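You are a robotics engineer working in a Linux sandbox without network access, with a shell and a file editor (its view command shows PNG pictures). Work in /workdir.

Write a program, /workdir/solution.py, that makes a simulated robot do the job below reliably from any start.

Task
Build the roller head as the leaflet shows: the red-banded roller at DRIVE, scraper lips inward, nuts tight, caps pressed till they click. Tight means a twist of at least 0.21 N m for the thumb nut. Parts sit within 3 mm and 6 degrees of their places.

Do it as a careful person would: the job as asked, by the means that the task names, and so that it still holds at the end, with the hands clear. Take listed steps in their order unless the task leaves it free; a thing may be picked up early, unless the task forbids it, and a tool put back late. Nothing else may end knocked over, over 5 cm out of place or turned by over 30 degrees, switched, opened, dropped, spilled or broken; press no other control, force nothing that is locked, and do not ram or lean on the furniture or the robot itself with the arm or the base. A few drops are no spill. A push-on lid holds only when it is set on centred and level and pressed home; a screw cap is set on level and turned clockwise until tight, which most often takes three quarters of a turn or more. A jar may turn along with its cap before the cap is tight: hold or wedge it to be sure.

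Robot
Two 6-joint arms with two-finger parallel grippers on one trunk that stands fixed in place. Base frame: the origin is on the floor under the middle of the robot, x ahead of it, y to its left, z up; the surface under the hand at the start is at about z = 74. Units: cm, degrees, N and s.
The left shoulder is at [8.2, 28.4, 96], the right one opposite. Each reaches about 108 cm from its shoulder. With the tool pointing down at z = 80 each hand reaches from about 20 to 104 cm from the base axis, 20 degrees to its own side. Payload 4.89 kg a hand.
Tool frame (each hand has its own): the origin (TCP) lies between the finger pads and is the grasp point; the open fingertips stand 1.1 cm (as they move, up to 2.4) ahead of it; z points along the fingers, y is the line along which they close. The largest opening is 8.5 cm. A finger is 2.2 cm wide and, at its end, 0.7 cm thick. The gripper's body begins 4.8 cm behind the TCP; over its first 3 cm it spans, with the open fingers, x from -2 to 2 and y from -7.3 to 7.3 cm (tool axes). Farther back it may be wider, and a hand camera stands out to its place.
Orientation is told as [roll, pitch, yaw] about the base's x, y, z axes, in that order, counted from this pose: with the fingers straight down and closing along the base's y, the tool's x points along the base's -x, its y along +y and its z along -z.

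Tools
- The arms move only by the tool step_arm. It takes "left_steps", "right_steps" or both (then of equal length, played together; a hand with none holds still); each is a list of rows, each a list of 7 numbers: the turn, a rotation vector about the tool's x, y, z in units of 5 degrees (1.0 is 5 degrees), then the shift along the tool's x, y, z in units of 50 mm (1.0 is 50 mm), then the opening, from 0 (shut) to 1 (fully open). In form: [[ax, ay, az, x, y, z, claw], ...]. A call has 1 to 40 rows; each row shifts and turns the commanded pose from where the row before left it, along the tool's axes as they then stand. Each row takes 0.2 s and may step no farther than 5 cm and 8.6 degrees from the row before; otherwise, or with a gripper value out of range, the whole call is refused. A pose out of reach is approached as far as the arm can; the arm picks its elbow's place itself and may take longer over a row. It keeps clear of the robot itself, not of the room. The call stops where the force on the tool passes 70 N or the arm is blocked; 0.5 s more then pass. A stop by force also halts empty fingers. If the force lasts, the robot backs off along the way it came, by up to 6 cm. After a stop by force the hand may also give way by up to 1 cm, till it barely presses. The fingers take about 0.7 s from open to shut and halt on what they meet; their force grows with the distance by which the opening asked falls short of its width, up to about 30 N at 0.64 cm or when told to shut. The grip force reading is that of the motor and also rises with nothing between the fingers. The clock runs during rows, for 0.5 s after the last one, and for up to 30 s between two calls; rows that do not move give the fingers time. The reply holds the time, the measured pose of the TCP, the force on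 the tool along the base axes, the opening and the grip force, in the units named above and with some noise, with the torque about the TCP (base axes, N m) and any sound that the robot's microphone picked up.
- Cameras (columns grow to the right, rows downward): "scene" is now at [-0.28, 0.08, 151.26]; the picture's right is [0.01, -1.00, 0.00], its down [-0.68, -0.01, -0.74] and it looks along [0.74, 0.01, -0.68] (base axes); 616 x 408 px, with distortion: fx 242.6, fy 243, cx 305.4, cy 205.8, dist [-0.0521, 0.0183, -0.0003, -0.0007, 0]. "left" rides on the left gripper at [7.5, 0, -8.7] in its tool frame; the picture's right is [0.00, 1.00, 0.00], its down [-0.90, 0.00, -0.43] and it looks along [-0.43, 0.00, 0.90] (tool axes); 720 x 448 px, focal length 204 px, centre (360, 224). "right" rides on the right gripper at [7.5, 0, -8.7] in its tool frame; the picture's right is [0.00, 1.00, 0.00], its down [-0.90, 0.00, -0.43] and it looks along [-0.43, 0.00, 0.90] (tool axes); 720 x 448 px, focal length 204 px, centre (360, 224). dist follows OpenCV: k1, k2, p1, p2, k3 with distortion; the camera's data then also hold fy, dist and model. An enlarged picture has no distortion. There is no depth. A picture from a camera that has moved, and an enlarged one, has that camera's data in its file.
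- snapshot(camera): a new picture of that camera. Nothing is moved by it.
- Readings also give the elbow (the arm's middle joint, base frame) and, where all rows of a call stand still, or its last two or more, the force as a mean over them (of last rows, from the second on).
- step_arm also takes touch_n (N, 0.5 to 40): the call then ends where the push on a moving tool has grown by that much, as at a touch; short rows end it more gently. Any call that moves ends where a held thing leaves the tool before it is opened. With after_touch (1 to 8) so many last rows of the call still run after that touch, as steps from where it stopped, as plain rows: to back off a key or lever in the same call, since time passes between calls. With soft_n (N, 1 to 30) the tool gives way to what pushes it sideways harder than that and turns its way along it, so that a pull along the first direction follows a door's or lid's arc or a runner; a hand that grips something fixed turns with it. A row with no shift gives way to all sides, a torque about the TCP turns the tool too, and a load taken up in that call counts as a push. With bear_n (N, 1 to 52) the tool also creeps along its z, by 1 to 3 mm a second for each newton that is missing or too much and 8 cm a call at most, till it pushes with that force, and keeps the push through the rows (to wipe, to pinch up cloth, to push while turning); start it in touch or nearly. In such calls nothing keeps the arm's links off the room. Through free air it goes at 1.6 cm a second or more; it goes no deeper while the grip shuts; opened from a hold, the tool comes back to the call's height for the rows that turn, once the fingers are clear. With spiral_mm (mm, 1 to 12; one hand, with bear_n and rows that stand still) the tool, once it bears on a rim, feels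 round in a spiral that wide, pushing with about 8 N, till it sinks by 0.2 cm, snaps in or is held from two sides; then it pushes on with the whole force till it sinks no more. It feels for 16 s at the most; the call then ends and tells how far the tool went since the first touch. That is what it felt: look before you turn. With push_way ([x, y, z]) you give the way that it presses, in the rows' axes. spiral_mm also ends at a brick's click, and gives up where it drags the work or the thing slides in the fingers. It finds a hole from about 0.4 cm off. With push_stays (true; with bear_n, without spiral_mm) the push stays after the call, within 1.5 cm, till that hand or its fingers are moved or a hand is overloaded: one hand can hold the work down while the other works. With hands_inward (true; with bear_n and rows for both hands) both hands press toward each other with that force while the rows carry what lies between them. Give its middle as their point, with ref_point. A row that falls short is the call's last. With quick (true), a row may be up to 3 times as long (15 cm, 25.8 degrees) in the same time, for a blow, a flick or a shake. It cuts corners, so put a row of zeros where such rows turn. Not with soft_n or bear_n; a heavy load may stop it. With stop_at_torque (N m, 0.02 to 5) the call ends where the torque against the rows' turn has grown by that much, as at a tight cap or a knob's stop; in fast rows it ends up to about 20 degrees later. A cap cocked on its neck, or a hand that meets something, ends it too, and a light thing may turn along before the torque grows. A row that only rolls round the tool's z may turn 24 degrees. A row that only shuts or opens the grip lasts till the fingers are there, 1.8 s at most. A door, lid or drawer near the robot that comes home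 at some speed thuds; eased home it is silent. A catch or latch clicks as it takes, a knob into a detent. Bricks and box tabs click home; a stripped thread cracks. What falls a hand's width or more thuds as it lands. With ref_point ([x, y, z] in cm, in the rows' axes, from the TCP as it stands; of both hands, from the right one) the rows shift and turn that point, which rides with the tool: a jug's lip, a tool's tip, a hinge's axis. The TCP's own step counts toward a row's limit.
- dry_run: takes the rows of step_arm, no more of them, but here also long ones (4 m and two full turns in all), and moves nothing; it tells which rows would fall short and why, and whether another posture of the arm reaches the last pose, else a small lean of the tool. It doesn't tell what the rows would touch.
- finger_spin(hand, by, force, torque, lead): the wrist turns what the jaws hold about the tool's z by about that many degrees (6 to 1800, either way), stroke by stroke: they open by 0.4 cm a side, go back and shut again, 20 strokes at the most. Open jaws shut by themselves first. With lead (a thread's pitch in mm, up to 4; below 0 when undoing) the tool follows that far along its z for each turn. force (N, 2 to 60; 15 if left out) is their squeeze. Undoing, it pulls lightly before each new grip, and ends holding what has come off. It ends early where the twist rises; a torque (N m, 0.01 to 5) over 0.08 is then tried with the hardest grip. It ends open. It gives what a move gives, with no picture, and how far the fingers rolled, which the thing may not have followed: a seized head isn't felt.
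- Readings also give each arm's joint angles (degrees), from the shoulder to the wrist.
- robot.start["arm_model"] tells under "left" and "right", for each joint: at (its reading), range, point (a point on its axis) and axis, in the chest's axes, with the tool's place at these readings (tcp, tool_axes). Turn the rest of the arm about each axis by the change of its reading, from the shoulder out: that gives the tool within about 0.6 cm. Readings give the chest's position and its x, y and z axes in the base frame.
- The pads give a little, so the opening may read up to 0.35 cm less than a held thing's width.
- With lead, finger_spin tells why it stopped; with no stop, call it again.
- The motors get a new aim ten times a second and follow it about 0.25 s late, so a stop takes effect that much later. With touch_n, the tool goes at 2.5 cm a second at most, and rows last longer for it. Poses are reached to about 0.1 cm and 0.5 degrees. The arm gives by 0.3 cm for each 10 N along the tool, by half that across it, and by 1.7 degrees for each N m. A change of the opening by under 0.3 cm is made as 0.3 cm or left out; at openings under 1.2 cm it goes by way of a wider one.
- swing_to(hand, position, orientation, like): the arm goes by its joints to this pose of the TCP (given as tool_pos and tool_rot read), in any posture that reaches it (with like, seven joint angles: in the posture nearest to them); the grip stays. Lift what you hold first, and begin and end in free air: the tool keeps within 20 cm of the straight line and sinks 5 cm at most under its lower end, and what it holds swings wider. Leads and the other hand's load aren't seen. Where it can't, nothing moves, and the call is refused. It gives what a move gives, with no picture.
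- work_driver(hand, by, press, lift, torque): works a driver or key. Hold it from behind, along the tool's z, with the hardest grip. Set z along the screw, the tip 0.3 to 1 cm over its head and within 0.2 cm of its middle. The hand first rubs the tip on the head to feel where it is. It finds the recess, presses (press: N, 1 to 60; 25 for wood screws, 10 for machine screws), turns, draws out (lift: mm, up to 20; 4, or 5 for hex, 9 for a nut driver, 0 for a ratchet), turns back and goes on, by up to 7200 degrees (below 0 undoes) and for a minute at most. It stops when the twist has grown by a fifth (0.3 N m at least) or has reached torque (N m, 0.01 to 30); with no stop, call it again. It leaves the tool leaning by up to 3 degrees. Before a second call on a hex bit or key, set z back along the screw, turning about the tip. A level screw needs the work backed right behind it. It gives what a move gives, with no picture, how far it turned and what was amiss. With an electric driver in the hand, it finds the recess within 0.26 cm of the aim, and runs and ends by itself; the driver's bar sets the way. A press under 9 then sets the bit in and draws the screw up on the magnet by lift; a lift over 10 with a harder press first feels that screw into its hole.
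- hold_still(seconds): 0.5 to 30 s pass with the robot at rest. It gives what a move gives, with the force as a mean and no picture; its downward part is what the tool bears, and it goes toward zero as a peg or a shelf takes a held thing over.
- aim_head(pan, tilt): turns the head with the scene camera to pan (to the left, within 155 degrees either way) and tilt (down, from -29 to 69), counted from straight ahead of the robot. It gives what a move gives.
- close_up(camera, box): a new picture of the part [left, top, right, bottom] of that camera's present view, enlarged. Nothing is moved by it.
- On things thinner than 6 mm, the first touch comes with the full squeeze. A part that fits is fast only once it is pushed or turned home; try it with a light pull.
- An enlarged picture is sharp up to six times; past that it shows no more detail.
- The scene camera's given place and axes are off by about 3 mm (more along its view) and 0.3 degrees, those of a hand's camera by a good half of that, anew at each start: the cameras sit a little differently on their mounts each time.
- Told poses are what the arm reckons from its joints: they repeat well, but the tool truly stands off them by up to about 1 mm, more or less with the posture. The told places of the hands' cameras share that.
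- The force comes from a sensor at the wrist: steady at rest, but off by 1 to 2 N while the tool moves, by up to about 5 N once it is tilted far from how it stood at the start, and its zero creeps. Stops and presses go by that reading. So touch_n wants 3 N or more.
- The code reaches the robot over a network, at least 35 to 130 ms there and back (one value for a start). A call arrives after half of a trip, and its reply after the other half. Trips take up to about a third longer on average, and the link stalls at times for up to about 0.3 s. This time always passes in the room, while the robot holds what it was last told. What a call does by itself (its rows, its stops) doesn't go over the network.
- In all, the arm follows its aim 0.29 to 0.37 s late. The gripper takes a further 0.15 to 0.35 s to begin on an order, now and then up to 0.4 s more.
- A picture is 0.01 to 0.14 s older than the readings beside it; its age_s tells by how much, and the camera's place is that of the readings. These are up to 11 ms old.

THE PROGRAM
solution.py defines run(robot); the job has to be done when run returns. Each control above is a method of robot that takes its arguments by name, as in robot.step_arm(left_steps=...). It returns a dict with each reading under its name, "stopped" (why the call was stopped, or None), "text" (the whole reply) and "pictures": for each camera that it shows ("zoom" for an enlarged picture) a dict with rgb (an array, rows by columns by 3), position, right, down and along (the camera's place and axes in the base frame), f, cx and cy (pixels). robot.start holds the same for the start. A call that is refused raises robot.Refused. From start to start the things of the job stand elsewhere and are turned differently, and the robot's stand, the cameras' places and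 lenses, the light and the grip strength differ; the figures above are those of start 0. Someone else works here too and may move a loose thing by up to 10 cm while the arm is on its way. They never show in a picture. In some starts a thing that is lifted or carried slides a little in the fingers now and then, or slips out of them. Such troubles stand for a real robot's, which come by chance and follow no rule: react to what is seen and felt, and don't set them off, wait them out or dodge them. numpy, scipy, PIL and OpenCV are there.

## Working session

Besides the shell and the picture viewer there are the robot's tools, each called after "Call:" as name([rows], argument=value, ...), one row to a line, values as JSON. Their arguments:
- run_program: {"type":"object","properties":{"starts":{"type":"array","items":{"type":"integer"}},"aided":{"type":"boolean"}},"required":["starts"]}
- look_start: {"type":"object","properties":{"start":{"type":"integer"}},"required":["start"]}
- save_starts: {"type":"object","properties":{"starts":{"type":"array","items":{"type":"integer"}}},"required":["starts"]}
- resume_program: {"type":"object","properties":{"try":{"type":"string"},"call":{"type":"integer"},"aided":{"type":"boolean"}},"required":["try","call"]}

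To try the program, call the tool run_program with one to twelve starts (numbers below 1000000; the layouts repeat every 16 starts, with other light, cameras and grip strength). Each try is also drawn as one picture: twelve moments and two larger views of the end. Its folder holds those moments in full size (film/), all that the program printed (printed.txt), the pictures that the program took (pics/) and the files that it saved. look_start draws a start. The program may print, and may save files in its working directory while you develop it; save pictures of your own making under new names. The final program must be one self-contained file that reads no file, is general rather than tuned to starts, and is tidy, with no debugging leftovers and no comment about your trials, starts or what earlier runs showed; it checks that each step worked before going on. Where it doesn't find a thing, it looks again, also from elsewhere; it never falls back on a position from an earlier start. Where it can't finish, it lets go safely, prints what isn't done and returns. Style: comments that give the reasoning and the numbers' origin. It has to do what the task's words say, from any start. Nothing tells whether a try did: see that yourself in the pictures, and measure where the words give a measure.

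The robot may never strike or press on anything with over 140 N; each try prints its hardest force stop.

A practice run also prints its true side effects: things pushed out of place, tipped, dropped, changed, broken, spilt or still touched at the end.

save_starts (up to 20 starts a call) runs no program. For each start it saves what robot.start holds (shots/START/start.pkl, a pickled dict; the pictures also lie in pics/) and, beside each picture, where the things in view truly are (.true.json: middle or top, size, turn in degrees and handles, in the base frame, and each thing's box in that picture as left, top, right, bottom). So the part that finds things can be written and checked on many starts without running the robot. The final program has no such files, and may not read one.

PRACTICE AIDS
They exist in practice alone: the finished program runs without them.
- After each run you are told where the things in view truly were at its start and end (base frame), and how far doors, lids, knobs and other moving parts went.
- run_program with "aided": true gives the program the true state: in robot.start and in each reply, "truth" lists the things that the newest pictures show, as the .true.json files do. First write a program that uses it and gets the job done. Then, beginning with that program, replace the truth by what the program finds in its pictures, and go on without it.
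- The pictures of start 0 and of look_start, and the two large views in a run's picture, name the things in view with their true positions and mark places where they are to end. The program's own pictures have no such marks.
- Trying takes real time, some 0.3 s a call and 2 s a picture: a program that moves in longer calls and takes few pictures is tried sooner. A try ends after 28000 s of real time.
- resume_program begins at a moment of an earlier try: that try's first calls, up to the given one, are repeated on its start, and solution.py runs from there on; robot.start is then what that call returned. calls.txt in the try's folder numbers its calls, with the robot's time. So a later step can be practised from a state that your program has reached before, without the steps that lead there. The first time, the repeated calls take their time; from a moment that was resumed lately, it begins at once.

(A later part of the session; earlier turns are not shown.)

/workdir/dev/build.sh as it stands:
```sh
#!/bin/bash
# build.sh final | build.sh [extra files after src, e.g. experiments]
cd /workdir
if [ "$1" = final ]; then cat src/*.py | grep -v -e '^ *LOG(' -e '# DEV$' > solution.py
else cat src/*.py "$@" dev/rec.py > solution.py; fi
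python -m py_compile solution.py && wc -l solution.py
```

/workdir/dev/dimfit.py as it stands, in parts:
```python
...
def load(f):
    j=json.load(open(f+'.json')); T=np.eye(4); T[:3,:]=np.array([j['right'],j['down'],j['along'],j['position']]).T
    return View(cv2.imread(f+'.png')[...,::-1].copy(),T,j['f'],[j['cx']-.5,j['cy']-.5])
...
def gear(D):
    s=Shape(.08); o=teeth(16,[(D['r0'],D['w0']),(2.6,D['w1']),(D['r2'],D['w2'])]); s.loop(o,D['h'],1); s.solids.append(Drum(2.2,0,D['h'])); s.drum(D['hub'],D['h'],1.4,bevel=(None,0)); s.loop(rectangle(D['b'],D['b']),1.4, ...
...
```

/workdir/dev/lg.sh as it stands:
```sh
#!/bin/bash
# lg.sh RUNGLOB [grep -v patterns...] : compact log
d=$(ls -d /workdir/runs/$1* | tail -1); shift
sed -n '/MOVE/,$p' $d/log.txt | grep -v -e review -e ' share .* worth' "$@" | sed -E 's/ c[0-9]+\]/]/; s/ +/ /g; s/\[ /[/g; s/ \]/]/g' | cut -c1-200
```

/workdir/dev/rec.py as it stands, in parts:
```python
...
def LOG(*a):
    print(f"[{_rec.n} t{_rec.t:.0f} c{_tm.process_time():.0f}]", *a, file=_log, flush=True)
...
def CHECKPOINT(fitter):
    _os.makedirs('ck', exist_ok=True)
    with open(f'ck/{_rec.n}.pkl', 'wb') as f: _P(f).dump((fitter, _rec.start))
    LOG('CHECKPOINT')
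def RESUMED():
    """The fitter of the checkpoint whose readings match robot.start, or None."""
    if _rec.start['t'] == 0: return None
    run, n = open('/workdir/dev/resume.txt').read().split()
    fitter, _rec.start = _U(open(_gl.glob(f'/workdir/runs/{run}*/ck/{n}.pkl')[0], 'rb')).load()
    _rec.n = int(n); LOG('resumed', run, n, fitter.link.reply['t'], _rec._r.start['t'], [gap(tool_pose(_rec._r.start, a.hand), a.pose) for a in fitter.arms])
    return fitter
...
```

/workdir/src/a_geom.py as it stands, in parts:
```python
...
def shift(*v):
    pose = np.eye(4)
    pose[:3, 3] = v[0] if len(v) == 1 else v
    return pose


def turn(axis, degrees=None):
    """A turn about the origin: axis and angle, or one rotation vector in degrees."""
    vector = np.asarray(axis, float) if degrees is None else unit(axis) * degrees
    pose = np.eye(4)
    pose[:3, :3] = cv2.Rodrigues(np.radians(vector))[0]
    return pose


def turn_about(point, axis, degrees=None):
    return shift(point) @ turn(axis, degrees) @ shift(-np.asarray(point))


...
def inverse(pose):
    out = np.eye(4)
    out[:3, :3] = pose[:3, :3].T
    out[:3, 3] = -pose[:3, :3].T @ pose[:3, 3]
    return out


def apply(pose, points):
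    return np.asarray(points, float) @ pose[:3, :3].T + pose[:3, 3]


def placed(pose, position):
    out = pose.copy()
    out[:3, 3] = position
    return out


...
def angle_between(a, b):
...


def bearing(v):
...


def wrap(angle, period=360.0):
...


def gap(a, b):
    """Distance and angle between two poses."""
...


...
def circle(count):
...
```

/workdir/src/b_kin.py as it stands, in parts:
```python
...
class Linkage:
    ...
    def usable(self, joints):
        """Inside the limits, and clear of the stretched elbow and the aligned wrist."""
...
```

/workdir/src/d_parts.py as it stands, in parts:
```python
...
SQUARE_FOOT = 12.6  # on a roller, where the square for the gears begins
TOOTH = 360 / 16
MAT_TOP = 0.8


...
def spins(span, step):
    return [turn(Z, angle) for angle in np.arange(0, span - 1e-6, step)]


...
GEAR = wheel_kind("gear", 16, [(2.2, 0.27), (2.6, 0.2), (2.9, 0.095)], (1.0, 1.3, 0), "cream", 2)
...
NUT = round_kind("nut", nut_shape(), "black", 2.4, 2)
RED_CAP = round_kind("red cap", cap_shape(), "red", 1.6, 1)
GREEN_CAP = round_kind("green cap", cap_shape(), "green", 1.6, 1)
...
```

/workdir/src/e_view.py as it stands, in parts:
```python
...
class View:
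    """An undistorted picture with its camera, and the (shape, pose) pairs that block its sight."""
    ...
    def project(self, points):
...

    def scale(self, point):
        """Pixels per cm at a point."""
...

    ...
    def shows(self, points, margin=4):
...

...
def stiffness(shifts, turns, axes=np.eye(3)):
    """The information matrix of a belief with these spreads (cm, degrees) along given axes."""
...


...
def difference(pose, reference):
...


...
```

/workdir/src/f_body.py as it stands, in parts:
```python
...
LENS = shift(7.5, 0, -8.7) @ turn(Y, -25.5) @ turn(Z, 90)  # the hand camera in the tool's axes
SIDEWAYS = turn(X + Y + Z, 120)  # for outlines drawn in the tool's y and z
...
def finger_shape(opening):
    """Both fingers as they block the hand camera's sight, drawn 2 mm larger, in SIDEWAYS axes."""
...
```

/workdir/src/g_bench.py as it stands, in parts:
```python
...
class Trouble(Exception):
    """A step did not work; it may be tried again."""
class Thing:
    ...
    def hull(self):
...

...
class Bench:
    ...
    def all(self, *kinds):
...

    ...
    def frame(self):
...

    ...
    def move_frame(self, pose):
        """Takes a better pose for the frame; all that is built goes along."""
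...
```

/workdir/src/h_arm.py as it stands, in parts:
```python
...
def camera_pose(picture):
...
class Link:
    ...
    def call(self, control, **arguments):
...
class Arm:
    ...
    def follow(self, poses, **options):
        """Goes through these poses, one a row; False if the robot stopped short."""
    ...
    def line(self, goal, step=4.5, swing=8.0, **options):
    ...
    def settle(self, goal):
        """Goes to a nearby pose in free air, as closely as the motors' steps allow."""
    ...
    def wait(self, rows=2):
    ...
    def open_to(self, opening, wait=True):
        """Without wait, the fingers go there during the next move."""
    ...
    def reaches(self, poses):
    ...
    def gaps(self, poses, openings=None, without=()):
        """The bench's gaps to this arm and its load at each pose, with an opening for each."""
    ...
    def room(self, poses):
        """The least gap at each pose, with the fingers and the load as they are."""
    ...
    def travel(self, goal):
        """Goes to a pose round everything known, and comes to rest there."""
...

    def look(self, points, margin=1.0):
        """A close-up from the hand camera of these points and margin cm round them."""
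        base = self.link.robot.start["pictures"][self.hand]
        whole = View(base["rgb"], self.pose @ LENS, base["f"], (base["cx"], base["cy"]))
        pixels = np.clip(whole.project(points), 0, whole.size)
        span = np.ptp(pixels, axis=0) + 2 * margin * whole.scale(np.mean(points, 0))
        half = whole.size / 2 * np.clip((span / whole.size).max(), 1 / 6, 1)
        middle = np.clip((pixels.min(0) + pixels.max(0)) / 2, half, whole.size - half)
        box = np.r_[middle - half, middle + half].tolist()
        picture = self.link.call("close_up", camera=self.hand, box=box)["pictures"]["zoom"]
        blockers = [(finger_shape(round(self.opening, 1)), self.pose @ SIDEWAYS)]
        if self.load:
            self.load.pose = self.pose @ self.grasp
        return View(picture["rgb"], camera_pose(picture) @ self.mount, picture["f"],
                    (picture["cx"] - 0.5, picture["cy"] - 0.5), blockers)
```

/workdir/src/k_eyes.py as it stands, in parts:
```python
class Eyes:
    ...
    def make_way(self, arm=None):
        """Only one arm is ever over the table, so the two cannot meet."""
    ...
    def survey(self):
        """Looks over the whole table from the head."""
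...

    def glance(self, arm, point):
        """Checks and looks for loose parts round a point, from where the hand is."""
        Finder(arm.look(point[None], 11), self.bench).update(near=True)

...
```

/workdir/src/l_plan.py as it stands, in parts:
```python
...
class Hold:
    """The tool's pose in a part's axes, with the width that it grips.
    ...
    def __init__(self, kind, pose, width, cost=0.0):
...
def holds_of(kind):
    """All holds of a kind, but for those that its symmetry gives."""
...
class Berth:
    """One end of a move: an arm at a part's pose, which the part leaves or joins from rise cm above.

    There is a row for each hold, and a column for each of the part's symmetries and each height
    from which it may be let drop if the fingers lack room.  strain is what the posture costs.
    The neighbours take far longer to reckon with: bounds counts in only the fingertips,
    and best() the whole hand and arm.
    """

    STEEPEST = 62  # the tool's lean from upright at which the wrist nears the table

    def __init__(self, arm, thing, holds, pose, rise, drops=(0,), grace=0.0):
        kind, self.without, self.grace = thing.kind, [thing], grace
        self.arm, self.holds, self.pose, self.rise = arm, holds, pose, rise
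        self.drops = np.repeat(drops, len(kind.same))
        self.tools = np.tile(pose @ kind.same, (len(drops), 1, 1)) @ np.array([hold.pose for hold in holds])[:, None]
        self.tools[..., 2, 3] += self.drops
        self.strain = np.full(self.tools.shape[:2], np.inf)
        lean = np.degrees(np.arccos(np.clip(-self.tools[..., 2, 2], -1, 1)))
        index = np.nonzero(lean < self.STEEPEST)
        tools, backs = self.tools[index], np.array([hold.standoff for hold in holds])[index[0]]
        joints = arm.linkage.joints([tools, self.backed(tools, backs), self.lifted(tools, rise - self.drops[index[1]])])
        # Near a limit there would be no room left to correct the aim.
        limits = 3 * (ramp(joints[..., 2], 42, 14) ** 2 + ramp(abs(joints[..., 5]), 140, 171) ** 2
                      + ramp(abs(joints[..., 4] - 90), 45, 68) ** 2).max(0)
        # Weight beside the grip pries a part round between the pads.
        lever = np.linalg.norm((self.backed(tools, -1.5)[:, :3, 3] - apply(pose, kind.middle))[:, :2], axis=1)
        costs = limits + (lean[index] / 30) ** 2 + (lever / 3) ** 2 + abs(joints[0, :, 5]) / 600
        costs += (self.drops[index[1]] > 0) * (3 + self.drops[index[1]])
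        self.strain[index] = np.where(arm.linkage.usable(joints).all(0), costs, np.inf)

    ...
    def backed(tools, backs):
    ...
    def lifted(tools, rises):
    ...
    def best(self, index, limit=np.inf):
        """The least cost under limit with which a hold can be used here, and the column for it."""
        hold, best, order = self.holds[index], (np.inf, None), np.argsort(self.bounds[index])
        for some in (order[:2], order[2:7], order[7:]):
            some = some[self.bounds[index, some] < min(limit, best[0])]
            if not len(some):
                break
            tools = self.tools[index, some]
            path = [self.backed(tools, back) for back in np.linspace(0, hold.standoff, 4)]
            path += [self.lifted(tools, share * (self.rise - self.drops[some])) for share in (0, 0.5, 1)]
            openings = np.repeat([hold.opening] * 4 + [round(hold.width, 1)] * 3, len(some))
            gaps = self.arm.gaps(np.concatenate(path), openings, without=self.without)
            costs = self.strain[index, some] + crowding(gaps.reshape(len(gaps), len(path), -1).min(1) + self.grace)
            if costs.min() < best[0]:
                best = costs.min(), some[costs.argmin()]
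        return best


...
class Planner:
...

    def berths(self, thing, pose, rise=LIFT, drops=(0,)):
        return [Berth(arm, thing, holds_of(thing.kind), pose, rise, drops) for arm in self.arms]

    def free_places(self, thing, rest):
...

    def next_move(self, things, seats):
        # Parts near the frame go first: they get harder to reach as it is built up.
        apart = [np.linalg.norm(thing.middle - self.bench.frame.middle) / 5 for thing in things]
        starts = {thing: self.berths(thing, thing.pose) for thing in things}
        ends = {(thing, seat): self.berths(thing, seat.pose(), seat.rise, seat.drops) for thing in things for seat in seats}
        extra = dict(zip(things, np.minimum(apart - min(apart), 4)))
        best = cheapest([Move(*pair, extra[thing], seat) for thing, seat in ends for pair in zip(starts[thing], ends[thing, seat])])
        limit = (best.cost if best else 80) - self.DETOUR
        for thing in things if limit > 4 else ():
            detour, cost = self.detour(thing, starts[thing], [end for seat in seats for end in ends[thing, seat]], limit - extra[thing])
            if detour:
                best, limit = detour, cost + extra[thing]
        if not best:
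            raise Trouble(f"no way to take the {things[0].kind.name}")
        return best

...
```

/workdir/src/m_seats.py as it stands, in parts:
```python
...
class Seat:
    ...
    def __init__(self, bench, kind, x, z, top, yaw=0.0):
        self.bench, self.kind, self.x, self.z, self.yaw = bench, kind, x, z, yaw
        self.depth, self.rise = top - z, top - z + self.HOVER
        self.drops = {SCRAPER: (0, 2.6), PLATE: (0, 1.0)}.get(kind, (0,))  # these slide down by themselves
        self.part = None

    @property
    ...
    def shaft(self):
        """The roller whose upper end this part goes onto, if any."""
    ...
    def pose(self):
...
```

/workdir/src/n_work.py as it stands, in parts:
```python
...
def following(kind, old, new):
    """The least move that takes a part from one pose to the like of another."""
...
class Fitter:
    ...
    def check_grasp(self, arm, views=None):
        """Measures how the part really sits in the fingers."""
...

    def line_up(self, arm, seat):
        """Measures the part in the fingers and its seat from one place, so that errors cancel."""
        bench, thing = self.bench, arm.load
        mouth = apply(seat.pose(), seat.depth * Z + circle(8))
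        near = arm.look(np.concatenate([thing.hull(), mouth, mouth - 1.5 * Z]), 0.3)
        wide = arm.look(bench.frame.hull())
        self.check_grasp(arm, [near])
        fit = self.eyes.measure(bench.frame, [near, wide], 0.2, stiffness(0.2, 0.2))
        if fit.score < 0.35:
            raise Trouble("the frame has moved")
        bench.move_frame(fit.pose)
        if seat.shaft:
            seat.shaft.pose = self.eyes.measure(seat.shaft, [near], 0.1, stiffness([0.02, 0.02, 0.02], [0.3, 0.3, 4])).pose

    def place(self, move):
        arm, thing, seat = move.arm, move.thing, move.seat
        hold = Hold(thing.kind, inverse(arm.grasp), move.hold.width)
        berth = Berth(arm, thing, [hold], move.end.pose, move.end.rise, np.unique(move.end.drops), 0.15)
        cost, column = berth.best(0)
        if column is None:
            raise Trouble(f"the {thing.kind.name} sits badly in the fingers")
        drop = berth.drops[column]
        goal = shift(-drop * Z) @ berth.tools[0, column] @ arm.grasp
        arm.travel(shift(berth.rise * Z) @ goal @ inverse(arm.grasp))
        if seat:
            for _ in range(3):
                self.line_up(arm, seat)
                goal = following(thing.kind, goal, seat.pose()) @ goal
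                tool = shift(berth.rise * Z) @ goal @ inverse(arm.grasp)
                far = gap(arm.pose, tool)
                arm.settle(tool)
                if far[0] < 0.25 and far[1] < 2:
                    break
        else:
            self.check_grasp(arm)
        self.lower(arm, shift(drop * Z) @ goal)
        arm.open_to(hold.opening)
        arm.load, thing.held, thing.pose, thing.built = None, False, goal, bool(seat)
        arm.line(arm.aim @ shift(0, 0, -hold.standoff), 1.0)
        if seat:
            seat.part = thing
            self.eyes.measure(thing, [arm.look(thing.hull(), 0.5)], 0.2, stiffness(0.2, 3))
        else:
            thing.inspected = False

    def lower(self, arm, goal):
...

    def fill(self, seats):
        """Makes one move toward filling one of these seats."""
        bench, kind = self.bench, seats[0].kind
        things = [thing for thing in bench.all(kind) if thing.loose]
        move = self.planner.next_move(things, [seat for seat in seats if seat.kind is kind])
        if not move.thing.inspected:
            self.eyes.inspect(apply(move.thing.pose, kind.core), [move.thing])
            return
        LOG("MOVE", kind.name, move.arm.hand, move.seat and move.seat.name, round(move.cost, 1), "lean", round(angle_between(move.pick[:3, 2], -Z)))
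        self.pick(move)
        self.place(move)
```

View /workdir/dev/a.png

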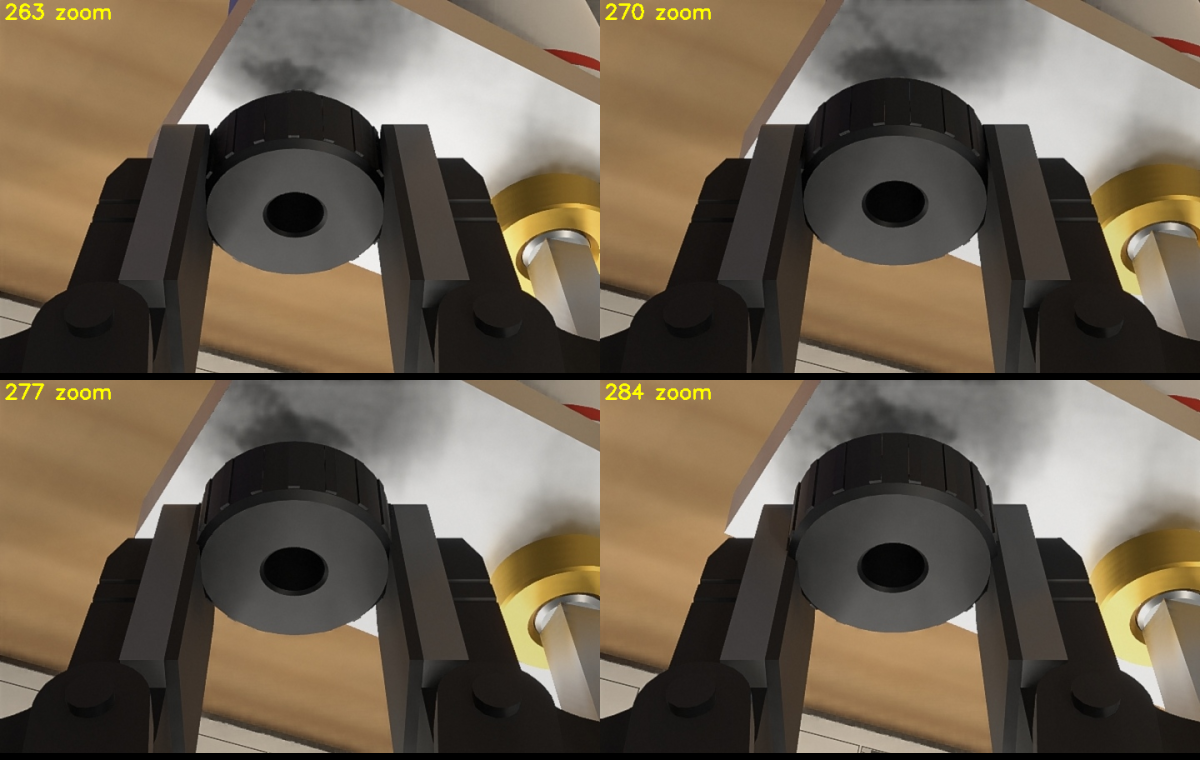

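```bash
cd /workdir && python - <<'E'
p='src/l_plan.py'; s=open(p).read()
s=s.replace('''    from which it may be let drop if the fingers lack room.  strain is what the posture costs.
''','''    from which it may be let drop if the fingers lack room.  twists are turns about the upright
    that must stay possible there.  strain is what the posture costs.
''')
s=s.replace("def __init__(self, arm, thing, holds, pose, rise, drops=(0,), grace=0.0):","def __init__(self, arm, thing, holds, pose, rise, drops=(0,), twists=(), grace=0.0):")
s=s.replace('''        self.drops = np.repeat(drops, len(kind.same))
''','''        self.drops = np.repeat(drops, len(kind.same))
        self.twists = [turn_about(pose[:3, 3], Z, twist) for twist in twists]
''')
s=s.replace("self.lifted(tools, rise - self.drops[index[1]])])","self.lifted(tools, rise - self.drops[index[1]]),\n                                     *(twist @ tools for twist in self.twists)])")
s=s.replace('''            openings = np.repeat([hold.opening] * 4 + [round(hold.width, 1)] * 3, len(some))
''','''            path += [twist @ tools for twist in self.twists]
            openings = np.repeat([hold.opening] * 4 + [round(hold.width, 1)] * 3 + [hold.opening] * len(self.twists), len(some))
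''')
s=s.replace('''    def berths(self, thing, pose, rise=LIFT, drops=(0,)):
        return [Berth(arm, thing, holds_of(thing.kind), pose, rise, drops) for arm in self.arms]
''','''    def berths(self, thing, pose, rise=LIFT, drops=(0,), twists=()):
        return [Berth(arm, thing, holds_of(thing.kind), pose, rise, drops, twists) for arm in self.arms]
''')
s=s.replace("seat.pose(), seat.rise, seat.drops)","seat.pose(), seat.rise, seat.drops, seat.twists)")
s=s.replace('''    def next_move(self''','''    def stroke(self, nut, seat):
        """The arm and hold that turn a nut farthest at a time, and the bearings that they pass."""
        bearings, best = np.arange(360, -360, -8), (-np.inf, None)
        for arm, hold in itertools.product(self.arms, holds_of(NUT)):
            lean = angle_between(hold.pose[:3, 2], -Z)
            merit = -3 * lean - 100 * hold.cost - 20 * arm.parked
            if lean > 45 or merit + 240 < best[0]:
                continue
            tools = shift(seat.pose()[:3, 3]) @ np.array(spins(-360, -8)) @ hold.pose
            high = shift(seat.depth * Z) @ tools
            joints = arm.linkage.joints([tools, high, Berth.backed(high, hold.standoff)])
            free = (arm.linkage.usable(joints) & (joints[..., 2] > 22)).all(0)
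            if free.any():
                free[free] = arm.gaps(tools[free], hold.opening, [nut]).min(0) > 0.25
            for is_free, run in itertools.groupby(zip(np.tile(free, 2), bearings), key=lambda pair: pair[0]):
                run = [angle for _, angle in run][:31]
                if is_free and len(run) > 4 and merit + run[0] - run[-1] > best[0]:
                    best = merit + run[0] - run[-1], (arm, hold, np.array(run))
        if best[1] is None:
            raise Trouble("no room to turn the nut")
        return best[1]

    def next_move(self''')
open(p,'w').write(s)
p='src/d_parts.py'; s=open(p).read()
s=s.replace("for angle in np.arange(0, span - 1e-6, step)]","for angle in np.arange(round(span / step)) * step]")
s=s.replace("TOOTH = 360 / 16\n","TOOTH = 360 / 16\nPITCH = 0.125  # of the M8 studs\n")
open(p,'w').write(s)
p='src/m_seats.py'; s=open(p).read()
s=s.replace("        self.part = None\n","        self.twists = {NUT: (-32, -64), GEAR: (-12, 12)}.get(kind, ())  # to start the thread, or to mesh\n        self.part = None\n")
open(p,'w').write(s)
E
grep -n "spins(" src/*.py | grep -o "spins([^)]*)" | sort | uniq -c
```

```text
      1 spins(-360, -8)
      1 spins(180, 10)
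      1 spins(180, 8)
      1 spins(360, 12)
      2 spins(360, 15)
      2 spins(360, 180)
      1 spins(360, 20)
      1 spins(360, 45)
      2 spins(360, 90)
      1 spins(90 if teeth == 16 else 360, pitch)
      1 spins(90, 10)
      1 spins(90, 15)
      2 spins(90, TOOTH)
      1 spins(pitch, pitch / 4)
      1 spins(span, step)
      1 spins({PLATE: 180, SCRAPER: 360}.get(kind, 30)
```

```bash
cd /workdir && sed -i 's|np.arange(round(span / step)) \* step\]|np.arange(np.ceil(span / step - 1e-6)) * step]|' src/d_parts.py && python - <<'E'
p='src/n_work.py'; s=open(p).read()
s=s.replace("np.unique(move.end.drops), 0.15)","np.unique(move.end.drops),\n                      seat.twists if seat else (), 0.15)")
s=s.replace("stiffness(0.2, 0.2))\n        if fit.score < 0.35","stiffness(0.08, 0.15))\n        if fit.score < 0.35")
s=s.replace("        self.lower(arm, shift(drop * Z) @ goal)\n","""        if seat and thing.kind is NUT:
            goal = self.start_nut(arm, goal)
        else:
            self.lower(arm, shift(drop * Z) @ goal)
""")
s=s.replace('''    def fill(self''','''    def start_nut(self, arm, goal):
        """Sets a nut on its stud, where it rests 1 cm short of the plate, and catches the thread."""
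        goal = shift(1.0 * Z) @ goal
        self.lower(arm, goal)
        arm.follow([turn_about(goal[:3, 3], Z, -angle) @ arm.aim for angle in range(8, 65, 8)])
        return goal

    def tighten(self, seat):
        nut = seat.part
        arm, hold, bearings = self.planner.stroke(nut, seat)
        LOG("STROKES", arm.hand, angle_between(hold.pose[:3, 2], -Z), hold.cost, bearings[[0, -1]])

        def tool(angle):
            return shift(nut.pose[:3, 3]) @ turn(Z, angle) @ hold.pose

        def measure(spread):
            fit = self.eyes.measure(nut, [arm.look(nut.hull(), 0.5)], 0.2, stiffness(spread, 0.5))
            if fit.score < 0.4:
                raise Trouble("the nut is not on its stud")
            nut.pose = placed(nut.pose, fit.pose[:3, 3])

        self.eyes.make_way(arm)
        arm.open_to(hold.opening, wait=False)
        arm.travel(tool(bearings[0]) @ shift(0, 0, -hold.standoff))
        measure(0.2)
        arm.settle(tool(bearings[0]) @ shift(0, 0, -hold.standoff))
        arm.line(tool(bearings[0]), 0.5, touch_n=6)
        snug = False
        for _ in range(int(4000 / np.ptp(bearings))):
            arm.wait(2)
            arm.open_to(0)
            angles = np.arange(bearings[0], bearings[-1] - 1, -2)[:40] if snug else bearings
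            helix = [shift(PITCH * (angle - angles[0]) / 360 * Z) @ tool(angle) for angle in angles]
            free = arm.follow(helix, stop_at_torque=0.32 if snug else 0.12)
            peak = arm.torque
            arm.wait(3)
            force, torque, end = arm.force, arm.torque, arm.pose
            arm.open_to(hold.opening)
            arm.wait(2)
            force, torque = force - arm.force, torque - arm.torque
            twist = torque[2] + np.cross(arm.pose[:3, 3] - nut.pose[:3, 3], force)[2] / 100
            reached = min(angles, key=lambda angle: gap(tool(angle), arm.aim)[1])
            LOG("  stroke", free, angles[0] - reached, "force", force, "twist", round(twist, 2), peak[2], "high", round(nut.pose[2, 3] - seat.pose()[2, 3], 2), self.link.reply["stopped"])
            if snug and twist > 0.26:
                break
            snug = not free
            nut.pose = shift(0.0075 * force * [1, 1, 0] + PITCH * (reached - angles[0]) / 360 * Z) @ nut.pose
            arm.follow([tool(angle) for angle in bearings[::-1] if angle > reached] + [tool(bearings[0])] * 2)
            measure([0.002, 0.002, 0.1])
            arm.line(tool(bearings[0]))
        arm.line(arm.aim @ shift(0, 0, -hold.standoff), 1.0)

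    def fill(self''')
open(p,'w').write(s)
E
cat > dev/x5.py <<'E'
def run(robot):
    F=RESUMED()
    step=F.steps[5]
    for st in F.steps:
        for s in st: s.twists={NUT: (-32, -64), GEAR: (-12, 12)}.get(s.kind, ())
    while any(not s.part for s in step):
        try: F.fill([s for s in step if not s.part])
        except Trouble as e:
            LOG('TROUBLE',e); F.eyes.survey()
    for s in step:
        F.arms[0].wait(1); CHECKPOINT(F)
        F.tighten(s)
    F.arms[0].wait(1); CHECKPOINT(F)
E
dev/build.sh dev/x5.py
```

```text
2147 solution.py
```

Call:
resume_program(try="runs/013_start0", call=242)

```text
start 0: the program ran to its end; ended at 1078 s after 349 calls; force stops 0; side effects: none; picture: runs/015_start0/film.png
truly, at the start (base frame, cm): roller head frame middle [83.6, 3.6, 81.3], turned -92.0 degrees; bronze bush middle [74.9, 47.8, 74.9], turned -94.0 degrees; bronze bush middle [76.9, 16.8, 74.9], turned -173.0 degrees; bronze bush middle [78.1, 38.8, 75.7], turned 80.0 degrees; bronze bush middle [69.4, 28.9, 74.9], turned -98.0 degrees; idle roller middle [90.1, 44.8, 82.3], turned 27.0 degrees; roller scraper middle [84.2, 39.6, 79.6], turned -90.0 degrees; nylon gear middle [70.9, 4.6, 74.7], turned 125.0 degrees; drive roller middle [101.7, 35.9, 82.2], turned 124.0 degrees; roller scraper middle [83.8, 34.2, 79.6], turned 28.0 degrees; nylon gear middle [85.2, -25.8, 75.5], turned -80.0 degrees; bearing plate middle [93.7, -24.5, 76.3], turned -90.0 degrees; chain sprocket middle [83.8, -44.3, 74.7], turned 35.0 degrees; thumb nut middle [78.7, -14.6, 75.6], turned -32.0 degrees; green shaft cap middle [68.8, -24.3, 74.7], turned 66.0 degrees; thumb nut middle [75.5, -5.0, 74.8], turned 2.0 degrees
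truly, at the end (base frame, cm): roller head frame middle [83.6, 3.6, 81.3], turned -92.0 degrees; bronze bush middle [83.5, 1.1, 87.1], turned 175.0 degrees; bronze bush middle [83.7, 6.3, 87.1], turned 18.0 degrees; idle roller middle [83.7, 6.2, 82.9], turned -47.0 degrees; roller scraper middle [83.3, -3.5, 81.0], turned 88.0 degrees; nylon gear middle [70.9, 4.6, 74.7], turned 125.0 degrees; drive roller middle [83.4, 1.0, 83.6], turned 102.0 degrees; roller scraper middle [83.9, 10.8, 81.0], turned -92.0 degrees; nylon gear middle [85.2, -25.8, 75.5], turned -80.0 degrees; bearing plate middle [83.6, 3.7, 86.7], turned -92.0 degrees; chain sprocket middle [83.8, -44.3, 74.7], turned 35.0 degrees; thumb nut middle [83.3, -4.4, 88.0], turned -117.0 degrees; green shaft cap middle [68.8, -24.3, 74.7], turned 66.0 degrees; thumb nut middle [83.9, 11.6, 88.0], turned -38.0 degrees; red shaft cap middle [78.0, -42.3, 74.7], turned 123.0 degrees; purple parts board middle [85.7, 33.5, 75.3], turned -90.0 degrees
```

```bash
cd /workdir && dev/lg.sh 015 -e 'grasp middle' -e settle -e lifted -e measure -e None$  | cut -c1-170; dev/lg.sh 015 | grep -e 'stroke' | cut -c1-110;  dev/lg.sh 015 | sed -n '/STROKES/,$p' | grep measure | head -20
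```

```text
[244 t417] MOVE nut left nut at the IDLE end 1.1 lean 10
[252 t428] gripped 2.68 2.8 [-0.37 0.63 0.] 29.9
[260 t439] lowered False [-0.84 0.12 -0.9 -0.03 0.05 0.02] [-2.99 0.87 0.54] [-0.13 -0.03 0.01]
[264 t444] MOVE nut right nut at the DRIVE end 0.8 lean 0
[274 t464] gripped 2.76 2.8 [-0.09 0.11 0.33] 30.7
[283 t476] lowered True [-0.68 0. -1.02 -0.08 -0.29 -0.15] [-2.95 1.67 4.23] [-0.03 0.09 0.01]
[288 t483] CHECKPOINT
[288 t483] STROKES right 0.0 0.029999999999999957 [184 -56]
[439 t783] CHECKPOINT
[439 t783] STROKES left 0.0 0.0 [152 -88]
[591 t1078] CHECKPOINT
[591 t1078] end
[299 t512] stroke True 240 force [-7.96 0.34 1.64] twist 0.01 0.02 high 0.83 None
[308 t534] stroke True 240 force [-6.7 -2.04 0.62] twist -0.03 0.04 high 0.67 None
[317 t558] stroke True 240 force [-3.89 -1.46 0.22] twist -0.0 0.02 high 0.57 None
[326 t581] stroke True 240 force [0.1 -0.37 -2.78] twist -0.02 -0.01 high 0.49 None
[335 t605] stroke True 240 force [-0.84 0.03 -2.54] twist 0.01 0.02 high 0.41 None
[344 t626] stroke True 240 force [-0.08 -0.03 0.03] twist -0.01 0.05 high 0.28 None
[353 t649] stroke True 240 force [-0.74 0.06 -3.07] twist 0.02 0.02 high 0.21 None
[362 t672] stroke True 240 force [-0.86 -0.12 -2.41] twist -0.0 0.02 high 0.13 None
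[371 t692] stroke False 192 force [0.1 -0.01 0.03] twist -0.04 -0.05 high 0.02 None
[380 t709] stroke False 12 force [-0.29 -0.61 0.13] twist -0.08 -0.26 high -0.03 None
[389 t721] stroke False 14 force [-0.24 -0.58 0.17] twist -0.0 -0.24 high -0.02 None
[398 t732] stroke False 14 force [-0.44 -0.25 0.33] twist -0.06 -0.28 high -0.03 None
[407 t744] stroke False 14 force [-0.41 -0.49 0.26] twist -0.17 -0.29 high -0.02 None
[416 t756] stroke False 14 force [0.28 0.07 0.25] twist -0.01 -0.28 high -0.02 None
[425 t767] stroke False 16 force [-0.13 -0.11 0.26] twist -0.15 -0.2 high -0.02 None
[434 t778] stroke False 14 force [-0.46 -0.32 0.18] twist -0.06 -0.23 high -0.0 None
[451 t814] stroke True 240 force [-0.92 -0.46 -2.95] twist -0.01 -0.02 high 0.99 None
[460 t837] stroke True 240 force [-0.8 0.1 -2.3] twist -0.02 -0.02 high 0.82 None
[469 t860] stroke True 240 force [-0.75 0.03 -2.97] twist -0.01 0.0 high 0.75 None
[478 t883] stroke True 240 force [-0.42 -0.36 -3.13] twist -0.03 -0.02 high 0.67 None
[487 t906] stroke True 240 force [-0.78 -0.13 -3.33] twist -0.02 -0.02 high 0.57 None
[496 t927] stroke True 240 force [-0.22 -0.02 0.02] twist -0.01 0.02 high 0.48 None
[505 t950] stroke True 240 force [-0.71 0.4 -2.86] twist -0.05 -0.06 high 0.4 None
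[514 t973] stroke True 240 force [0.1 0.37 0.23] twist -0.02 0.02 high 0.33 None
[523 t993] stroke False 184 force [0. 0.25 0.17] twist 0.05 -0.01 high 0.24 None
[532 t1009] stroke False 8 force [0.05 0.04 0.08] twist -0.01 -0.16 high 0.17 None
[541 t1019] stroke False 8 force [0.14 0.1 0.2] twist -0.16 -0.3 high 0.15 None
[550 t1030] stroke False 8 force [0.14 0.02 0.15] twist -0.09 -0.29 high 0.16 None
[559 t1040] stroke False 10 force [0.13 -0.07 0.16] twist -0.11 -0.21 high 0.19 None
[568 t1051] stroke False 10 force [0.1 -0.03 0.2] twist -0.1 -0.22 high 0.16 None
[577 t1062] stroke False 10 force [0.15 -0.08 0.2] twist -0.16 -0.24 high 0.18 None
[586 t1073] stroke False 10 force [0.08 -0.01 0.25] twist -0.08 -0.23 high 0.17 None
[290 t492] measure nut score 0.64 share 1.00 mm/deg [0.56 -0.16 -1.71 0.01 -0.73 0.]
[301 t519] measure nut score 0.58 share 1.00 mm/deg [0.01 -0.01 -0.72 0.09 0.31 -0.]
[310 t541] measure nut score 0.56 share 1.00 mm/deg [0.01 -0.01 -0.21 0.25 0.65 -0.]
[319 t565] measure nut score 0.51 share 1.00 mm/deg [0.01 0.02 0.01 -0.98 0.74 0.]
[328 t588] measure nut score 0.55 share 1.00 mm/deg [0.01 0.01 0.06 -0.44 0.7 -0.]
[337 t612] measure nut score 0.51 share 1.00 mm/deg [0.01 0.02 -0.47 -0.92 1.13 -0.]
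[346 t633] measure nut score 0.53 share 1.00 mm/deg [0.01 0.01 0.14 -0.57 0.97 0.]
[355 t656] measure nut score 0.53 share 1.00 mm/deg [0.01 -0.01 0.01 -0.08 1.06 -0.]
[364 t679] measure nut score 0.51 share 1.00 mm/deg [0.01 0. -0.3 -0.27 1.36 -0.]
[373 t698] measure nut score 0.46 share 1.00 mm/deg [0.01 -0. 0.25 -0.01 1.21 -0.]
[382 t711] measure nut score 0.49 share 1.00 mm/deg [0.01 0. 0.09 -0.15 1.2 -0.]
[391 t722] measure nut score 0.54 share 1.00 mm/deg [0.01 0.01 -0.01 -0.48 0.84 -0.]
[400 t734] measure nut score 0.49 share 1.00 mm/deg [0.01 0.01 0.08 -0.54 0.9 -0.]
[409 t745] measure nut score 0.46 share 1.00 mm/deg [0.01 0.01 0.04 -0.68 1.14 -0.]
[418 t757] measure nut score 0.47 share 1.00 mm/deg [0.01 0.01 0.06 -0.72 1.06 0.]
[427 t768] measure nut score 0.50 share 1.00 mm/deg [0.01 0.02 0.26 -0.87 0.94 0.]
[436 t780] measure nut score 0.44 share 1.00 mm/deg [0. 0.02 -0.18 -1.51 0.84 0.]
[442 t794] measure nut score 0.56 share 1.00 mm/deg [-0.71 -0.48 -0.14 -0.29 -0.62 0.]
[453 t821] measure nut score 0.59 share 1.00 mm/deg [0. -0.01 -0.86 0.12 -0.75 -0.]
[462 t844] measure nut score 0.59 share 1.00 mm/deg [0. -0.01 0.12 -0.1 -0.63 0.]
```

```bash
cd /workdir && cat > dev/x6.py <<'E'
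def run(robot):
    F=RESUMED()
    seat=F.steps[5][0]; nut=seat.part
    arm, hold, bearings = F.planner.stroke(nut, seat)
    def tool(angle): return shift(nut.pose[:3, 3]) @ turn(Z, angle) @ hold.pose
    a=100
    arm.open_to(hold.opening, wait=False)
    arm.travel(tool(a) @ shift(0, 0, -hold.standoff)); arm.line(tool(a),0.5); arm.wait(3); t0=arm.torque
    def yaw():
        r=F.link.robot.snapshot(camera=arm.hand)
        T=[t for t in r.get('truth',[]) if t['name']=='thumb nut']
        t=min(T,key=lambda t:np.linalg.norm(np.array(t['centre'])-nut.middle)); return t['yaw'],t['centre'][2]
    LOG(yaw()); arm.open_to(0); LOG(yaw(), arm.opening)
    for d,n in ((2,14),(-1,20),(1,26),(-8,8),(4,18),(1,14)):
        o=[]
        for i in range(n):
            a+=d if False else -d
            arm.follow([tool(a)]*4); o.append(f"{a}:{(arm.torque-t0)[2]:.2f}/{yaw()[0]:.0f}")
            x=[l for l in F.link.reply['text'].split('\n') if not l.startswith(('left','right','t:','chest','head','stopped'))]
            if x: o.append(str(x)[:100])
        LOG(' '.join(o))
    arm.open_to(hold.opening); LOG(yaw())
E
dev/build.sh dev/x6.py; echo "015 439" > dev/resume.txt
```

```text
2156 solution.py
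```

Call:
resume_program(try="runs/015_start0", call=439, aided=true)

```text
start 0: the program ran to its end; ended at 951 s after 208 calls; force stops 0; side effects: none; picture: runs/016_start0/film.png
truly, at the start (base frame, cm): roller head frame middle [83.6, 3.6, 81.3], turned -92.0 degrees; bronze bush middle [74.9, 47.8, 74.9], turned -94.0 degrees; bronze bush middle [76.9, 16.8, 74.9], turned -173.0 degrees; bronze bush middle [78.1, 38.8, 75.7], turned 80.0 degrees; bronze bush middle [69.4, 28.9, 74.9], turned -98.0 degrees; idle roller middle [90.1, 44.8, 82.3], turned 27.0 degrees; roller scraper middle [84.2, 39.6, 79.6], turned -90.0 degrees; nylon gear middle [70.9, 4.6, 74.7], turned 125.0 degrees; drive roller middle [101.7, 35.9, 82.2], turned 124.0 degrees; roller scraper middle [83.8, 34.2, 79.6], turned 28.0 degrees; nylon gear middle [85.2, -25.8, 75.5], turned -80.0 degrees; bearing plate middle [93.7, -24.5, 76.3], turned -90.0 degrees; chain sprocket middle [83.8, -44.3, 74.7], turned 35.0 degrees; thumb nut middle [78.7, -14.6, 75.6], turned -32.0 degrees; green shaft cap middle [68.8, -24.3, 74.7], turned 66.0 degrees; thumb nut middle [75.5, -5.0, 74.8], turned 2.0 degrees
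truly, at the end (base frame, cm): roller head frame middle [83.6, 3.6, 81.3], turned -92.0 degrees; bronze bush middle [83.5, 1.1, 87.1], turned 175.0 degrees; bronze bush middle [83.7, 6.3, 87.1], turned 18.0 degrees; idle roller middle [83.7, 6.2, 82.9], turned -47.0 degrees; roller scraper middle [83.3, -3.5, 81.0], turned 88.0 degrees; nylon gear middle [70.9, 4.6, 74.7], turned 125.0 degrees; drive roller middle [83.4, 1.0, 83.6], turned 102.0 degrees; roller scraper middle [83.9, 10.8, 81.0], turned -93.0 degrees; nylon gear middle [85.2, -25.8, 75.5], turned -80.0 degrees; bearing plate middle [83.6, 3.7, 86.7], turned -92.0 degrees; chain sprocket middle [83.8, -44.3, 74.7], turned 35.0 degrees; thumb nut middle [83.3, -4.4, 88.0], turned -128.0 degrees; green shaft cap middle [68.8, -24.3, 74.7], turned 66.0 degrees; thumb nut middle [83.9, 11.6, 88.7], turned -80.0 degrees; red shaft cap middle [78.0, -42.3, 74.7], turned 123.0 degrees; purple fittings board middle [85.7, -24.5, 74.9], turned -90.0 degrees
```

```bash
cd /workdir && tail -n +2 runs/016*/log.txt | cut -c1-700
```

```text
[443 t791 c1] (-118.0, 88.0)
[445 t792 c1] (-118.0, 88.0) 2.68
[473 t814 c2] 98:0.14/-118 96:0.24/-118 94:0.26/-119 92:0.35/-121 90:0.31/-122 88:0.37/-124 86:0.31/-125 84:0.28/-125 82:0.26/-125 80:0.25/-126 78:0.19/-126 76:0.23/-126 74:0.26/-126 72:0.19/-126
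[513 t845 c2] 73:-0.14/-126 74:-0.19/-126 75:-0.17/-126 76:-0.12/-126 77:-0.09/-125 78:-0.15/-125 79:-0.05/-125 80:-0.11/-125 81:-0.06/-125 82:-0.08/-125 83:-0.06/-125 84:-0.01/-125 85:-0.03/-125 86:0.07/-125 87:0.02/-125 88:-0.07/-125 89:-0.17/-125 90:-0.15/-125 91:-0.23/-124 92:-0.19/-124
[565 t886 c2] 91:0.17/-124 90:0.24/-124 89:0.30/-125 88:0.31/-125 87:0.32/-125 86:0.32/-126 85:0.32/-126 84:0.37/-127 83:0.37/-127 82:0.30/-127 81:0.32/-127 80:0.26/-128 79:0.28/-128 78:0.29/-128 77:0.25/-128 76:0.30/-129 75:0.25/-129 74:0.27/-129 73:0.24/-129 72:0.24/-129 71:0.18/-129 70:0.20/-129 69:0.19/-129 68:0.16/-129 67:0.17/-129 66:0.15/-130
[581 t898 c2] 74:-0.13/-129 82:-0.02/-129 90:-0.37/-129 98:-0.29/-121 106:-0.13/-113 114:-0.09/-105 122:-0.07/-97 130:-0.05/-89
[617 t926 c2] 126:0.00/-92 122:0.05/-96 118:0.04/-99 114:0.05/-103 110:0.10/-107 106:0.22/-110 102:0.19/-113 98:0.21/-116 94:0.27/-119 90:0.40/-122 86:0.33/-124 82:0.29/-124 78:0.23/-124 74:0.19/-125 70:0.15/-125 66:0.09/-125 62:0.04/-125 58:-0.05/-125
[645 t949 c3] 57:0.07/-125 56:0.09/-125 55:0.15/-125 54:0.25/-125 53:0.20/-125 52:0.26/-125 51:0.28/-126 50:0.45/-126 49:0.39/-126 48:0.23/-127 47:0.26/-127 46:0.25/-127 45:0.23/-128 44:0.22/-128
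[647 t951 c3] (-128.0, 88.0)
[647 t951 c3] end
```

```bash
cd /workdir && python - <<'E'
p='src/n_work.py'; s=open(p).read()
a=s.index("    def line_up(self"); b=s.index("    def fill(self")
s=s[:a]+'''    def line_up(self, arm, seat, hover):
        """Measures a seat with the camera that also measures the grasp, so that errors cancel."""
        bench, thing = self.bench, arm.load
        mouth = apply(seat.pose(), np.concatenate([0.7 * circle(8) + (seat.depth - down) * Z for down in (0, 1.5)]))
        arm.travel(self.eyes.peephole(arm, hover, mouth))
        near, wide = arm.look(mouth, 1.5), arm.look(bench.frame.hull())
        self.check_grasp(arm)
        fit = self.eyes.measure(bench.frame, [near, wide], 0.2, stiffness(0.08, 0.15))
        if fit.score < 0.35:
            raise Trouble("the frame has moved")
        bench.move_frame(fit.pose)
        if seat.shaft:  # it may turn and lean, but stays in its lower bush
            seat.shaft.pose = self.eyes.measure(seat.shaft, [near], 0.1, stiffness(0.02, [0.3, 0.3, 4])).pose

    def place(self, move):
        arm, thing, seat = move.arm, move.thing, move.seat
        hold = Hold(thing.kind, inverse(arm.grasp), move.hold.width)
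        berth = Berth(arm, thing, [hold], move.end.pose, move.end.rise, np.unique(move.end.drops),
                      seat.twists if seat else (), 0.15)
        cost, column = berth.best(0)
        if column is None:
            raise Trouble(f"the {thing.kind.name} sits badly in the fingers")
        drop = berth.drops[column]
        goal = shift(-drop * Z) @ berth.tools[0, column] @ arm.grasp
        above = shift(berth.rise * Z)
        if seat:
            self.line_up(arm, seat, above @ goal @ inverse(arm.grasp))
            goal = following(thing.kind, goal, seat.pose()) @ goal
        arm.travel(above @ goal @ inverse(arm.grasp))
        self.check_grasp(arm)
        arm.settle(above @ goal @ inverse(arm.grasp))
        if seat and thing.kind is NUT:
            goal = self.start_nut(arm, goal)
        elif seat and thing.kind is GEAR and seat.x > 0:
            goal = self.mesh(arm, goal, seat)
        elif seat and thing.kind in (RED_CAP, GREEN_CAP):
            self.press(arm, goal)
        else:
            self.lower(arm, shift(drop * Z) @ goal)
        arm.open_to(hold.opening)
        arm.load, thing.held, thing.pose, thing.built = None, False, goal, bool(seat)
        arm.line(arm.aim @ shift(0, 0, -hold.standoff), 1.0)
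        if seat:
            seat.part = thing
            fit = self.eyes.measure(thing, [arm.look(thing.hull(), 0.5)], 0.2, stiffness(0.2, 3))
            if thing.kind is GEAR:
                thing.pose = fit.pose
        else:
            thing.inspected = False

    def lower(self, arm, goal):
        tool, free = goal @ inverse(arm.grasp), arm.force
        aside = np.zeros(3)
        for _ in range(6):
            done = arm.line(shift(aside - 0.3 * Z) @ tool, 0.3, touch_n=9)
            arm.wait(3)
            felt, short = arm.force - free, arm.pose[2, 3] - tool[2, 3]
            LOG("  lowered", done, difference(arm.pose, tool) * [10, 10, 10, 1, 1, 1], felt, arm.torque)
            if short < 0.1:
                return
            if np.linalg.norm(felt[:2]) > 3:
                aside += 0.015 * felt * [1, 1, 0]
                arm.line(shift(0.015 * felt * [1, 1, 0]) @ arm.aim)
        raise Trouble("stuck")

    def mesh(self, arm, goal, seat):
        """Starts the second gear on its square, turns it till its teeth face gaps, and lowers it."""
        other = next(gear for gear in self.bench.all(GEAR) if gear.built)
        line = bearing(other.middle - goal[:3, 3])
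        twist = wrap(2 * line + TOOTH / 2 - bearing(other.pose[:3, 0]) - bearing(goal[:3, 0]), TOOTH)
        LOG("  mesh", twist)
        self.lower(arm, shift(1.7 * Z) @ goal)
        about = turn_about(goal[:3, 3], Z, twist)
        arm.line(about @ arm.aim, swing=3)
        arm.wait(3)
        seat.shaft.pose = about @ seat.shaft.pose
        self.lower(arm, about @ goal)
        return about @ goal

    def press(self, arm, goal):
        tool, free = goal @ inverse(arm.grasp), arm.force
        for z in np.arange(1.2, -1.3, -0.15):
            arm.line(shift(z * Z) @ tool, 0.3)
            text = self.link.reply["text"]
            arm.wait(2)
            LOG("  press", round(z, 2), difference(arm.pose, tool)[:3] * 10, arm.force - free, [l for l in (text + self.link.reply["text"]).split('\\n') if not l.startswith(('left','right','t:','chest','head','stopped'))])
            if (arm.force - free)[2] > 35:
                break
        self.check_grasp(arm)
        arm.line(tool)

    def start_nut(self, arm, goal):
        """Sets a nut on its stud, where it rests 0.9 cm short of the plate, and catches the thread."""
        self.lower(arm, shift(0.95 * Z) @ goal)
        arm.follow([turn_about(goal[:3, 3], Z, -angle) @ arm.aim for angle in range(8, 65, 8)])
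        return placed(goal, [*(arm.pose @ arm.grasp)[:2, 3], goal[2, 3] + 0.8])

    def tighten(self, seat):
        """Runs a nut down stroke by stroke, about its own axis however the tool has to lean."""
        nut = seat.part
        arm, hold, bearings = self.planner.stroke(nut, seat)
        LOG("STROKES", arm.hand, angle_between(hold.pose[:3, 2], -Z), hold.cost, bearings[[0, -1]])

        def tool(angle):
            return shift(nut.pose[:3, 3]) @ turn(Z, angle) @ hold.pose

        def measure(spread):
            fit = self.eyes.measure(nut, [arm.look(nut.hull(), 0.5)], 0.2, stiffness(spread, 0.5))
            if fit.score < 0.3:
                raise Trouble("a nut is not on its stud")
            nut.pose = placed(nut.pose, fit.pose[:3, 3])

        def twist():
            """N m about the nut's axis, counted from the readings with open fingers."""
            lever = (arm.pose[:3, 3] - nut.pose[:3, 3]) / 100
            return (arm.torque - torque + np.cross(lever, arm.force - force))[2]

        self.eyes.make_way(arm)
        arm.open_to(hold.opening, wait=False)
        arm.travel(tool(bearings[0]) @ shift(0, 0, -hold.standoff))
        measure(0.1)
        arm.settle(tool(bearings[0]) @ shift(0, 0, -hold.standoff))
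        arm.line(tool(bearings[0]), 0.5, touch_n=6)
        snug, twists = False, [0, 0]
        for _ in range(int(3600 / np.ptp(bearings)) + 6):  # it takes about six turns
            arm.wait(2)
            force, torque = arm.force, arm.torque
            arm.open_to(0)
            if snug:
                # A torque stop comes late and then turns back, so the last degrees go step by step.
                for reached in np.arange(bearings[0], bearings[-1], -2)[1:14]:
                    arm.follow([tool(reached)] * 3)
                    twists.append(twist())
                    if twists[-1] > 0.34:
                        break
                LOG("  twists", np.array(twists))
                snug = max(twists[-13:]) > 0.1
            else:
                snug = not arm.follow([shift(PITCH * (angle - bearings[0]) / 360 * Z) @ tool(angle)
                                       for angle in bearings], stop_at_torque=0.12)
                reached = min(bearings, key=lambda angle: gap(tool(angle), arm.aim)[1])
                arm.wait(3)
            held = arm.force
            arm.open_to(hold.opening)
            if twists[-1] > 0.34 or len(twists) > 50:
                break
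            arm.wait(2)
            LOG("  stroke", snug, bearings[0] - reached, "force", held - arm.force, "high", round(nut.pose[2, 3] - seat.pose()[2, 3], 2))
            # Half the give that the sideways pull tells of, at 0.015 cm a newton, corrects the axis.
            nut.pose = shift(0.0075 * (held - arm.force) * [1, 1, 0] + PITCH * (reached - bearings[0]) / 360 * Z) @ nut.pose
            arm.follow([tool(angle) for angle in bearings[::-1] if angle > reached] + [tool(bearings[0])] * 2)
            measure([0.002, 0.002, 0.1])
            arm.line(tool(bearings[0]))
        arm.line(arm.aim @ shift(0, 0, -hold.standoff), 1.0)
        if sorted(twists)[-2] < 0.24 or nut.pose[2, 3] - seat.pose()[2, 3] > 0.3:
            raise Trouble("a nut would not go tight")

'''+s[b:]
open(p,'w').write(s)
p='src/k_eyes.py'; s=open(p).read()
s=s.replace('''    def glance(self''','''    def peephole(self, arm, hover, points):
        """A pose near hover from which the camera sees these points past the fingers and their load."""
        offsets = np.array([Z * 0, *(far * way + Z for far in (2.5, 5, 7.5) for way in circle(8))])
        poses, merits = np.array([shift(offset) @ hover for offset in offsets]), []
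        for pose, offset in zip(poses, offsets):
            view = arm.view(pose)
            view.blockers.append((arm.load.kind.shape, pose @ arm.grasp))
            merits.append(view.shows(points, 30).mean() - 0.03 * np.linalg.norm(offset))
        usable = arm.reaches(poses) & (arm.room(poses) > 1.0)
        return poses[np.where(usable, merits, -1).argmax()]

    def glance(self''')
open(p,'w').write(s)
p='src/h_arm.py'; s=open(p).read()
a=s.index("    def look(self")
s=s[:a]+'''    def view(self, pose):
        """The whole field of the hand camera with the tool at a pose."""
        base = self.link.robot.start["pictures"][self.hand]
        return View(base["rgb"], pose @ LENS, base["f"], (base["cx"], base["cy"]),
                    [(finger_shape(round(self.opening, 1)), pose @ SIDEWAYS)])

    def look(self, points, margin=1.0):
        """A close-up from the hand camera of these points and margin cm round them."""
        whole = self.view(self.pose)
        pixels = np.clip(whole.project(points), 0, whole.size)
        span = np.ptp(pixels, axis=0) + 2 * margin * whole.scale(np.mean(points, 0))
        half = whole.size / 2 * np.clip((span / whole.size).max(), 1 / 6, 1)
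        middle = np.clip((pixels.min(0) + pixels.max(0)) / 2, half, whole.size - half)
        box = np.r_[middle - half, middle + half].tolist()
        picture = self.link.call("close_up", camera=self.hand, box=box)["pictures"]["zoom"]
        return View(picture["rgb"], camera_pose(picture) @ self.mount, picture["f"],
                    (picture["cx"] - 0.5, picture["cy"] - 0.5), whole.blockers)


'''
open(p,'w').write(s)
E
cat > dev/x5.py <<'E'
def run(robot):
    F=RESUMED()
    for step in F.steps[6:]:
      while any(not s.part for s in step):
        F.arms[0].wait(1); CHECKPOINT(F)
        if not [t for t in F.bench.all(step[0].kind) if t.loose]: F.eyes.survey()
        F.fill([s for s in step if not s.part])
    F.arms[0].wait(1); CHECKPOINT(F)
E
dev/build.sh dev/x5.py; echo "015 591" > dev/resume.txt
```

```text
2196 solution.py
```

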